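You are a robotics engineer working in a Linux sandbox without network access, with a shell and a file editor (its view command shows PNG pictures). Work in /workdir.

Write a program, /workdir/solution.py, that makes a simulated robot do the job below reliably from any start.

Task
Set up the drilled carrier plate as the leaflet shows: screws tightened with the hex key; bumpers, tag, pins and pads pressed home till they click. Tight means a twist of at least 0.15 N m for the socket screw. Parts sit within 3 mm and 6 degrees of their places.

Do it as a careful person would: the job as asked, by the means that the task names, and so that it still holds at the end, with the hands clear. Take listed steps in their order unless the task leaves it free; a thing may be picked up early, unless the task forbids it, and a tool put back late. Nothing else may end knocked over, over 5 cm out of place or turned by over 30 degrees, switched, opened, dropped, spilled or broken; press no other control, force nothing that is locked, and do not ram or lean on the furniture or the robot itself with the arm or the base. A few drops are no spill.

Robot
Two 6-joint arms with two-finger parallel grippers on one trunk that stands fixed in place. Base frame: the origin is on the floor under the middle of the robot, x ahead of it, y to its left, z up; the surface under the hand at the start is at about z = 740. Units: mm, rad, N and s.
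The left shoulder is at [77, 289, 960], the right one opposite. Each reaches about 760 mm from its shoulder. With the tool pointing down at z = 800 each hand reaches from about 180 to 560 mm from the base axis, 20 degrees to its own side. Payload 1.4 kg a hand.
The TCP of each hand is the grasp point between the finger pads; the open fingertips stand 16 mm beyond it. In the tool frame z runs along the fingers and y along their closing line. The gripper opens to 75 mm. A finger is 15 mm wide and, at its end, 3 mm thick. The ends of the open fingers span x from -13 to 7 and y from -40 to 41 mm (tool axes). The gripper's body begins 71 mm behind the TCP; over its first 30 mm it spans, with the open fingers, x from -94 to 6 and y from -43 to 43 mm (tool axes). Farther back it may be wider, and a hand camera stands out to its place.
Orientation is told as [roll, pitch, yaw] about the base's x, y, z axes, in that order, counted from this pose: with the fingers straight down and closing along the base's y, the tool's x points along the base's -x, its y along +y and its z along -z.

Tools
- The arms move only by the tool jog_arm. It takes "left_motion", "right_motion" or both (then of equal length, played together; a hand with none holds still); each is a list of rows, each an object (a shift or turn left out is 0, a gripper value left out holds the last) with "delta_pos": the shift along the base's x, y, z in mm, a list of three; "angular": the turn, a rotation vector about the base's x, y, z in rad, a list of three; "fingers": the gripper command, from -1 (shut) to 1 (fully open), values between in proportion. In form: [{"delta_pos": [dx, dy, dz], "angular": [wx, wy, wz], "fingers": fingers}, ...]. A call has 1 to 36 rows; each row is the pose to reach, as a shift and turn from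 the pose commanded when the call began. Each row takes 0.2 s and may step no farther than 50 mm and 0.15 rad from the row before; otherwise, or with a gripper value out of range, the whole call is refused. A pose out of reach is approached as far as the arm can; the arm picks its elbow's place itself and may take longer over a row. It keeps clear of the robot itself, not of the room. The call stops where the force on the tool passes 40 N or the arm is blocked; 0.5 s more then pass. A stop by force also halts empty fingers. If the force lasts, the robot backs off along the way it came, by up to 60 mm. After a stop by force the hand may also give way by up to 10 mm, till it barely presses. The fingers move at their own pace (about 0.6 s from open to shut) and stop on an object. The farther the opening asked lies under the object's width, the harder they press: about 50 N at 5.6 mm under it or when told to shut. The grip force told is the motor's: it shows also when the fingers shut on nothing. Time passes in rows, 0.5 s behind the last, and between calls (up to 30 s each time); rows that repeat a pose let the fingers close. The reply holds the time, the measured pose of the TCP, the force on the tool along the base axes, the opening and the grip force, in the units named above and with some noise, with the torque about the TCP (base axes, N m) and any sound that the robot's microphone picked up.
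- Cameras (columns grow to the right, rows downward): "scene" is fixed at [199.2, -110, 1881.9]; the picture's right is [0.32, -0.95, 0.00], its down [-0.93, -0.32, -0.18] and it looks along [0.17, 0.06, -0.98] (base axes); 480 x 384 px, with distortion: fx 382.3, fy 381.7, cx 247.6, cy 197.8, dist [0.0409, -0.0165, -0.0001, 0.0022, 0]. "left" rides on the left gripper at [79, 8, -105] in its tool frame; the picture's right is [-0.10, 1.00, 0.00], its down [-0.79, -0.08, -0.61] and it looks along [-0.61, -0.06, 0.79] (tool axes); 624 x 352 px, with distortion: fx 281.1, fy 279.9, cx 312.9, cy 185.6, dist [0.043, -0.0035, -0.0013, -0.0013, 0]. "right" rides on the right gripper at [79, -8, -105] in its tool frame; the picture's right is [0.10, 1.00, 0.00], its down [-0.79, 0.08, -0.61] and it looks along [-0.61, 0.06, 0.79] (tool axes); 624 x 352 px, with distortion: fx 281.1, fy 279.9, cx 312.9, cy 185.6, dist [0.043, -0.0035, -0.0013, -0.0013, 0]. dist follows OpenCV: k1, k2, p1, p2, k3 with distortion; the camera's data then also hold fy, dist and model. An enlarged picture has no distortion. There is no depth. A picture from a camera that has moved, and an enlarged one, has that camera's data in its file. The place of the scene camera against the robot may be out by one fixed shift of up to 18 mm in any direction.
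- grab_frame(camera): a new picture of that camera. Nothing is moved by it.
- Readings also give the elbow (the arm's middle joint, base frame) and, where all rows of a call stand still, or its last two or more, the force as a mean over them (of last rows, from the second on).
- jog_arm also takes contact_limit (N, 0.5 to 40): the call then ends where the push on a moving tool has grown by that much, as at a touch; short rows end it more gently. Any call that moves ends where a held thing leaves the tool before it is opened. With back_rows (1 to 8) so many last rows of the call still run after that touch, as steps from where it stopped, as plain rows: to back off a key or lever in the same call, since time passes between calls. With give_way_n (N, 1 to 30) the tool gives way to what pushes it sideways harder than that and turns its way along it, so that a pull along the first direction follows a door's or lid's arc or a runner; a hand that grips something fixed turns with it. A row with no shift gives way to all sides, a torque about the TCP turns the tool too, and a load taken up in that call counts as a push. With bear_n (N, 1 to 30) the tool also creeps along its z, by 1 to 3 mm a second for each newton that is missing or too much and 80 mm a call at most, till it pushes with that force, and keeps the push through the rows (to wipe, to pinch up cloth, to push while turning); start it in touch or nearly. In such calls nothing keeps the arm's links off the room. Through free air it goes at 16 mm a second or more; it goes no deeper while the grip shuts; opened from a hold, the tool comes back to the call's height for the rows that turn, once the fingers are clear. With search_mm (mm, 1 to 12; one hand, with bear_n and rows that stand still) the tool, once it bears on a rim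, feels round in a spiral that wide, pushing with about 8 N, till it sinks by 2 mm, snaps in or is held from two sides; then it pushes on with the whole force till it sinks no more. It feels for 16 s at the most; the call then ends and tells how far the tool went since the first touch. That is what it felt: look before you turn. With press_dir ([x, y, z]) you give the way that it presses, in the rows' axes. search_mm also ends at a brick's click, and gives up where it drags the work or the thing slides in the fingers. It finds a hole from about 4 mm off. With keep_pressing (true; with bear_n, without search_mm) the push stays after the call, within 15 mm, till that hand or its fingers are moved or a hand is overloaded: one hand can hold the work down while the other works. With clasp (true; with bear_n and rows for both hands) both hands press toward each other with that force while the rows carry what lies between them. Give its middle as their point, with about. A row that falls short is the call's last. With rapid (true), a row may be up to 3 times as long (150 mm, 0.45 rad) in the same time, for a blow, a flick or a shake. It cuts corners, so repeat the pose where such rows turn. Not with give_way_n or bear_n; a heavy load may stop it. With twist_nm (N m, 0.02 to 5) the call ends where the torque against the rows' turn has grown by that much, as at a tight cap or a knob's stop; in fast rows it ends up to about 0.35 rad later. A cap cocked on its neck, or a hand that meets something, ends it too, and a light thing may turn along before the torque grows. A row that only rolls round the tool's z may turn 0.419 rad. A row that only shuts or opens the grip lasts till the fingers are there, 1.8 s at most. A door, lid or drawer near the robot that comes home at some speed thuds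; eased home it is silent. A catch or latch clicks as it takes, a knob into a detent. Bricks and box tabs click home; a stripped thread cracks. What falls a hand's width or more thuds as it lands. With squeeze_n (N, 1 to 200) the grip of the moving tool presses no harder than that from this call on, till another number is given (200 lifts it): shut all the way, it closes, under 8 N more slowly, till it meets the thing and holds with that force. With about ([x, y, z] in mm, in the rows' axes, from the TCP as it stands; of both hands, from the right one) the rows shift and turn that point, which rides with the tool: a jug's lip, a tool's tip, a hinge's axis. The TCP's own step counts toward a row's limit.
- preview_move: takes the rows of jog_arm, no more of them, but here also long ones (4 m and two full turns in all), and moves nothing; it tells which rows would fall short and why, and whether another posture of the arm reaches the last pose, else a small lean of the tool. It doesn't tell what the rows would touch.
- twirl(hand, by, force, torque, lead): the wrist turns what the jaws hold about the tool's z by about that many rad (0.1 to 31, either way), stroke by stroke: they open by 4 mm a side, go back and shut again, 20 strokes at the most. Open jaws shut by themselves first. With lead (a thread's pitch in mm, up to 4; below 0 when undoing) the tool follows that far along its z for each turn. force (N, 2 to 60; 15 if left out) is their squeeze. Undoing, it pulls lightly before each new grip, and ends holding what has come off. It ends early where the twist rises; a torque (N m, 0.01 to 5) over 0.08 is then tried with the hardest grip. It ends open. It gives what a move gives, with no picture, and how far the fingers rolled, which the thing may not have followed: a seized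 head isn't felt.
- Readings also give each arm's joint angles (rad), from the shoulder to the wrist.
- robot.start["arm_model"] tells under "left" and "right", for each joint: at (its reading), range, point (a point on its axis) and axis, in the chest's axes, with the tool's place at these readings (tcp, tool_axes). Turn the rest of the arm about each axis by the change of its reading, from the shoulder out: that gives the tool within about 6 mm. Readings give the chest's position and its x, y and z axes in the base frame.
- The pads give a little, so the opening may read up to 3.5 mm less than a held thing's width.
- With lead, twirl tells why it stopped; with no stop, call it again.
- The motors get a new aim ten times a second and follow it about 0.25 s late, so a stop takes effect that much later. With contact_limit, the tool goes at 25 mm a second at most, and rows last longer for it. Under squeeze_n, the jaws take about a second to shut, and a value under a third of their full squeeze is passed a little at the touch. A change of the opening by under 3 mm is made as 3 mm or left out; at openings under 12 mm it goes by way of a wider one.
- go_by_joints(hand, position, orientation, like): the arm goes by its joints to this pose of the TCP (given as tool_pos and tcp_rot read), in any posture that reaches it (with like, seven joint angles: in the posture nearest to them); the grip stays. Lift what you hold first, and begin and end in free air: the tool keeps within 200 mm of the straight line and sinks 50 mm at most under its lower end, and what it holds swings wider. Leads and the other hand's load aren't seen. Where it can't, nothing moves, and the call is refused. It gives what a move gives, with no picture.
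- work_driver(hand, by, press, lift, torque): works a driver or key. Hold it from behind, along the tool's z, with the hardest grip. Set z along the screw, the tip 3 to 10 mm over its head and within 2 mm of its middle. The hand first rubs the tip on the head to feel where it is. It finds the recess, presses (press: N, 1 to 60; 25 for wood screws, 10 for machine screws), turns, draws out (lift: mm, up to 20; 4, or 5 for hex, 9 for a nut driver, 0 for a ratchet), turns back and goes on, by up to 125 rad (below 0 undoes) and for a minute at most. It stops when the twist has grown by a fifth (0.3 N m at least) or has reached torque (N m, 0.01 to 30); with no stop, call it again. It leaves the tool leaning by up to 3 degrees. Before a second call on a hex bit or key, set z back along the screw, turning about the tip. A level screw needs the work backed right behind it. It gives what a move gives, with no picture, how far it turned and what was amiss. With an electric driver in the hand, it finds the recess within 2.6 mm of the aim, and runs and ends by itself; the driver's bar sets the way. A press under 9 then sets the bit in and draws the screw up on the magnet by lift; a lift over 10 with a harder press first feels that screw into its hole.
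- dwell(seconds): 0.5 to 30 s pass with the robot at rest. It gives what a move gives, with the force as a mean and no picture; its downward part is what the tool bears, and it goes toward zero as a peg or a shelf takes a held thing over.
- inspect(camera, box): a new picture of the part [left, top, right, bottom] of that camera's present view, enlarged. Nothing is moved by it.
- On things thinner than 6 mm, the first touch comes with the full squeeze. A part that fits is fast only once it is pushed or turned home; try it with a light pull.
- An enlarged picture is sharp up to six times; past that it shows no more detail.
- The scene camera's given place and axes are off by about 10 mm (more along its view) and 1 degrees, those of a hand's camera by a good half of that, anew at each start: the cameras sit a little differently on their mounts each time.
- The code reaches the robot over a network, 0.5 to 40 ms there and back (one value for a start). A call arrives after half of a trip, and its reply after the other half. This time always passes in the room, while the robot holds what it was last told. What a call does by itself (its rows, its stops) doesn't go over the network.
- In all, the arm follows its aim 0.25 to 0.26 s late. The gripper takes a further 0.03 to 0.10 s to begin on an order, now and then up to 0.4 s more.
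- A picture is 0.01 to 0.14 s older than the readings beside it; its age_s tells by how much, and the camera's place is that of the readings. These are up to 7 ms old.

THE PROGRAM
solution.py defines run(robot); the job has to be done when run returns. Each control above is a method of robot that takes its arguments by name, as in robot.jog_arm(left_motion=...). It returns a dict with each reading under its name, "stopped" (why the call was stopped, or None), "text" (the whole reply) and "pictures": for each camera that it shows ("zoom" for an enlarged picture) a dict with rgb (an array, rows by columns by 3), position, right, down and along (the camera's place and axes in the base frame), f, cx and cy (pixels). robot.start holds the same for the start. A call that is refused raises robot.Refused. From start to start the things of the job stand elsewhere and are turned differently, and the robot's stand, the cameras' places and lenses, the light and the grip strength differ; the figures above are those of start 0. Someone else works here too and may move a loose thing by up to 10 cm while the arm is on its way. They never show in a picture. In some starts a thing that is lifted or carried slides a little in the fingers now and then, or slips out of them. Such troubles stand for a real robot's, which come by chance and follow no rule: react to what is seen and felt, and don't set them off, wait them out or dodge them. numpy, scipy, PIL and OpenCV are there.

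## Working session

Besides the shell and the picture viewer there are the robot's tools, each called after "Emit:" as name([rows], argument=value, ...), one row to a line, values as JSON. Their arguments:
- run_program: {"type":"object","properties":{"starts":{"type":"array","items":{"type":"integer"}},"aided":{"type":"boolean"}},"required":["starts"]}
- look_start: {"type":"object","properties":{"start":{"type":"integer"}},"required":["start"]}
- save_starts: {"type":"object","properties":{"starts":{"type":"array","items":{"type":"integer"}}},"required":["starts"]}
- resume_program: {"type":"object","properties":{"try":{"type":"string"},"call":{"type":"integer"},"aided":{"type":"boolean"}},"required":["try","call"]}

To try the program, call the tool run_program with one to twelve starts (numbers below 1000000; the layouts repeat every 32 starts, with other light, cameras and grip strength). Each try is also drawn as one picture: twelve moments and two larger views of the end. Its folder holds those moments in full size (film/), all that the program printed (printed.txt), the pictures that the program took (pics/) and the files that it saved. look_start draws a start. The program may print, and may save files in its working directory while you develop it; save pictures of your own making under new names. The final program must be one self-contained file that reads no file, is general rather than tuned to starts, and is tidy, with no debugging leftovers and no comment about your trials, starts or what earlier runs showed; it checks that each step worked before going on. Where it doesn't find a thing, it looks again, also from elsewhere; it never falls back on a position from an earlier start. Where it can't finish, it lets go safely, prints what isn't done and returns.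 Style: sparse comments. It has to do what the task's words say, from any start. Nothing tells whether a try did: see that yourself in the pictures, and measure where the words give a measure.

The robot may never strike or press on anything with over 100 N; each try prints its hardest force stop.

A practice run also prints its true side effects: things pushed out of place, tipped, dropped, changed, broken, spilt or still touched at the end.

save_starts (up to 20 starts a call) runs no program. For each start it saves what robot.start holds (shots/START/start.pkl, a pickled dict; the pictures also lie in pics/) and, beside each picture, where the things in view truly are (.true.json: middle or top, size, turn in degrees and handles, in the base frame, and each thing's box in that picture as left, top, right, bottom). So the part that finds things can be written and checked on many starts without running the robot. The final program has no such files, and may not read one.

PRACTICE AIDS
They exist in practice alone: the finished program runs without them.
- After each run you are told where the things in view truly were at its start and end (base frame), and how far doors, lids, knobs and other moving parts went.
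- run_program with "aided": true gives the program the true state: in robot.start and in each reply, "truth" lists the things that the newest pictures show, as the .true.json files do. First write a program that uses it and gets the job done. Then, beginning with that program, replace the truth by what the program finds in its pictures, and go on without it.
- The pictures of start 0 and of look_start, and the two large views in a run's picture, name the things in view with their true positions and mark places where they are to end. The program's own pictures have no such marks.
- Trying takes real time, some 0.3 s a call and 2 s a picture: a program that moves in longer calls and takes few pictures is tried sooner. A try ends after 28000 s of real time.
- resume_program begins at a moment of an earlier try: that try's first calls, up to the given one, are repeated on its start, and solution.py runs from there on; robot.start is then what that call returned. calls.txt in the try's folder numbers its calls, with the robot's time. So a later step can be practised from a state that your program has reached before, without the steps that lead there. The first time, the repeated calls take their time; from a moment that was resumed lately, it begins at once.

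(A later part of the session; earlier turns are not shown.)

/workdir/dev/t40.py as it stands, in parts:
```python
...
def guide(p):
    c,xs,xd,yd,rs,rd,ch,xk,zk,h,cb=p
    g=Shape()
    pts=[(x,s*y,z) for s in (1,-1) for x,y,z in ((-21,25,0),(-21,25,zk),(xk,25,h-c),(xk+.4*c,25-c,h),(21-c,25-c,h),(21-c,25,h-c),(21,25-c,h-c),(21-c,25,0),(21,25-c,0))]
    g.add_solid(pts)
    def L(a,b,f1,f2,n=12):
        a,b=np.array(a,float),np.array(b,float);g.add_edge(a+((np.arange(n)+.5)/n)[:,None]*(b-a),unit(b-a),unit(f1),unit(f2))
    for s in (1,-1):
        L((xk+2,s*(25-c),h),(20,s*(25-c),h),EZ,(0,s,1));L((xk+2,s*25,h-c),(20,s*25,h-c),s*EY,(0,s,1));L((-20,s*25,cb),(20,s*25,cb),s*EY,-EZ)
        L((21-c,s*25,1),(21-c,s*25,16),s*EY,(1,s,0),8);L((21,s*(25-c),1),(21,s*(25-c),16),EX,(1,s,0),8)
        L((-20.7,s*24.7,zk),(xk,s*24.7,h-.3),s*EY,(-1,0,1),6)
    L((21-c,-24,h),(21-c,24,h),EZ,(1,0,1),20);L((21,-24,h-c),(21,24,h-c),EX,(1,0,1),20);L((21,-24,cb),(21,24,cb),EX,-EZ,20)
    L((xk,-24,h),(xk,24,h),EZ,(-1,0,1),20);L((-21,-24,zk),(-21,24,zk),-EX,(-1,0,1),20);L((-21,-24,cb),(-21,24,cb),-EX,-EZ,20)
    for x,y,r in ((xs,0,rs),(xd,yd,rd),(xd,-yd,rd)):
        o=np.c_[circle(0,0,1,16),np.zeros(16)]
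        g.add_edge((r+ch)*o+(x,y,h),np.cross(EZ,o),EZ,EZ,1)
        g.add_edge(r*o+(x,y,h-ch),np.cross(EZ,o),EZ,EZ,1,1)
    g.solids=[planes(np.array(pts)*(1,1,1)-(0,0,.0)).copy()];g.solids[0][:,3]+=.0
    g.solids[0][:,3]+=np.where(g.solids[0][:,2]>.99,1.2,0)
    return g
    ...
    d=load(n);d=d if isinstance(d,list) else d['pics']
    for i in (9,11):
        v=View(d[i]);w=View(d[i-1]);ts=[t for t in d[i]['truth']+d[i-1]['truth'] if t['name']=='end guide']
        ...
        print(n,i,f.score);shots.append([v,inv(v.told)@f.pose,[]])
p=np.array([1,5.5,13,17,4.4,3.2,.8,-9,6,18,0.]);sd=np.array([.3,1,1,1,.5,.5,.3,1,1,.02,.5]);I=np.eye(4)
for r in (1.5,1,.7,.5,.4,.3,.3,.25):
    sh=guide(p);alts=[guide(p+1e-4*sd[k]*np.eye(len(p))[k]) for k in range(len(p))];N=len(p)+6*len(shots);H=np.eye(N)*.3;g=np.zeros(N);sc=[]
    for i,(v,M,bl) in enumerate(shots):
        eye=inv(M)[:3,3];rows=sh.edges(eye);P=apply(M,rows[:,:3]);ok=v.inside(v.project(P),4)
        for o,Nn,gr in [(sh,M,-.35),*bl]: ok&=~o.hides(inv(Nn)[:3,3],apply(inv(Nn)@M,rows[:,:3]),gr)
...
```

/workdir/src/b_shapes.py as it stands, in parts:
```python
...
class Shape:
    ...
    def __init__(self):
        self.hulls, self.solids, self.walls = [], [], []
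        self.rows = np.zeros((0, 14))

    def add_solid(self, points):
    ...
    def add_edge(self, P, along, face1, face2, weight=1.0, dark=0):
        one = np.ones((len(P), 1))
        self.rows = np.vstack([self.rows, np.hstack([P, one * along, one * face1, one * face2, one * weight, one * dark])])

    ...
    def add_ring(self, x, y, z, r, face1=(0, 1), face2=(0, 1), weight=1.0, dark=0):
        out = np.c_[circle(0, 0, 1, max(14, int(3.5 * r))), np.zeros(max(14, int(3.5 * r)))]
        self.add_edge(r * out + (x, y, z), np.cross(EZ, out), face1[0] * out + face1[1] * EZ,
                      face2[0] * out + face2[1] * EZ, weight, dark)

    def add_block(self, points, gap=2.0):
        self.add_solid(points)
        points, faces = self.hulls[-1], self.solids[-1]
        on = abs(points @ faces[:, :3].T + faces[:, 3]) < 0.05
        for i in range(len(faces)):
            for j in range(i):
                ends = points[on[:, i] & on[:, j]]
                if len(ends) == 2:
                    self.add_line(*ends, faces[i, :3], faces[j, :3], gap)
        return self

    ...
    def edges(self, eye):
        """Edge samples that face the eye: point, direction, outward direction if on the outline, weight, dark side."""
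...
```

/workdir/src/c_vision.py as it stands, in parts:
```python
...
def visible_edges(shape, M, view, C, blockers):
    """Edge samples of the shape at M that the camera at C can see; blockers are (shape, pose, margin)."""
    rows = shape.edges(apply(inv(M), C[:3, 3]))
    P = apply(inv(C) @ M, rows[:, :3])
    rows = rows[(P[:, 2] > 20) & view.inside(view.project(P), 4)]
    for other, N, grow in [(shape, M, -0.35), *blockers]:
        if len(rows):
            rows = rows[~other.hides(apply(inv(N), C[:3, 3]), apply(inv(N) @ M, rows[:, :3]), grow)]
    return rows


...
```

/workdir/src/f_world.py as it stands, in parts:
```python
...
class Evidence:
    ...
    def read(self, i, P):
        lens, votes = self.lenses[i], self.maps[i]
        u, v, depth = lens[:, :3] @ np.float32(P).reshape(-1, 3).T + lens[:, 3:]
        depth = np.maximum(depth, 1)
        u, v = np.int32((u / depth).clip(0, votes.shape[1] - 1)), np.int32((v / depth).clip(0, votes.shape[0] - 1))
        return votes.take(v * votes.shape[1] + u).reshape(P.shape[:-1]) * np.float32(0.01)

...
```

View /workdir/v/a.png

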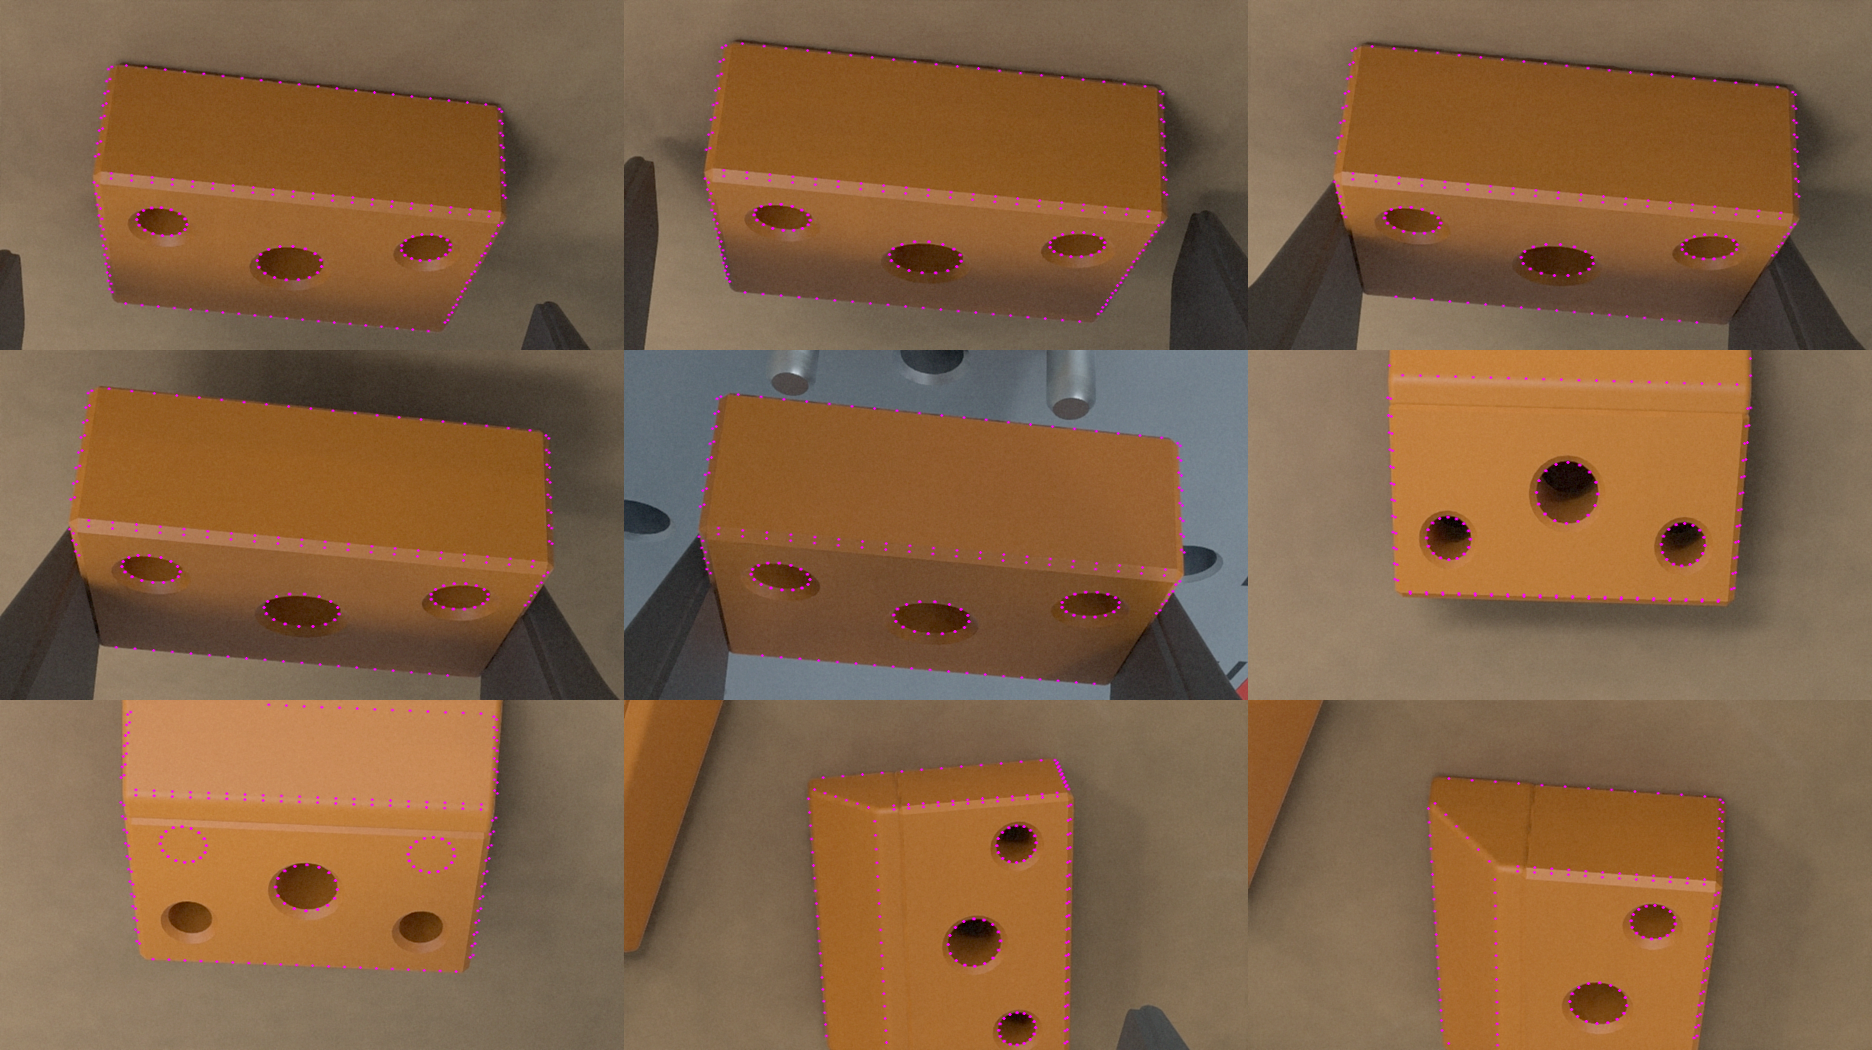

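```bash
cd /workdir/dev; export OMP_NUM_THREADS=1 OPENBLAS_NUM_THREADS=1; python3 - <<'EOF'
import re
s=open('../src/b_shapes.py').read()
s=s.replace("""        self.rows = np.zeros((0, 14))
""","""        self.rows, self.sunk = np.zeros((0, 14)), 0.35
""")
s=s.replace("""    def add_block(self, points, gap=2.0):""","""    def add_bore(self, x, y, z, r, chamfer=0.8):
        self.add_ring(x, y, z, r + chamfer, (0, 1), (-0.7, 0.7), 0.8)
        self.add_ring(x, y, z - chamfer, r, (-0.7, 0.7), (-1, 0), 1.5, 1)
        self.sunk = chamfer + 0.2
        return self

    def add_block(self, points, gap=2.0):""")
open('../src/b_shapes.py','w').write(s)
s=open('../src/c_vision.py').read()
s=s.replace("[(shape, M, -0.35), *blockers]","[(shape, M, -shape.sunk), *blockers]")
open('../src/c_vision.py','w').write(s)
s=open('t40.py').read()
s=s.replace("""        g.add_edge((r+ch)*o+(x,y,h),np.cross(EZ,o),EZ,EZ,1)
        g.add_edge(r*o+(x,y,h-ch),np.cross(EZ,o),EZ,EZ,1,1)
""","""        g.add_edge((r+ch)*o+(x,y,h),np.cross(EZ,o),EZ,.7*(EZ-o),1)
        g.add_edge(r*o+(x,y,h-ch),np.cross(EZ,o),.7*(EZ-o),-o,1.5,1)
""").replace("for i in (9,11):","for i in ((9,) if n=='ex3_0' else (9,11)):")
s=s.replace("p=np.array([1,5.5,13,17,4.4,3.2,.8,-9,6,18,0.]);sd=np.array([.3,1,1,1,.5,.5,.3,1,1,.02,.5])","p=np.array([1,5.3,12.4,17,4.35,3.15,.8,-10,6,18,0.5]);sd=np.array([.003,1,1,1,.5,.5,.003,1,1,.02,.5])")
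s=s.replace("for r in (1.5,1,.7,.5,.4,.3,.3,.25):","for r in (1.5,1,.7,.5,.4,.3,.3,.25,.2,.2,.2):\n    if r<.35: sd[[0,6]]=.2")
s=s.replace("rows=sh.edges(eye);P=","rows=sh.edges(eye);rows[:,9]=1;P=")
open('t40.py','w').write(s)
EOF
python3 t40.py
```

```text
ex3_0 9 0.8032545557489866
ex3_30 9 0.6917292882404236
ex3_30 11 0.7156572384718819
c,xs,xd,yd,rs,rd,ch,xk,zk,h,cb [ 1.03  4.95 11.96 16.98  4.4   3.2   0.99 -8.85  4.93 18.    0.95] [0.02 0.06 0.05 0.03 0.03 0.02 0.02 0.13 0.47 0.04 0.06] [0.79 0.78 0.77 0.82 0.81 0.72 0.71 0.77 0.79]
```

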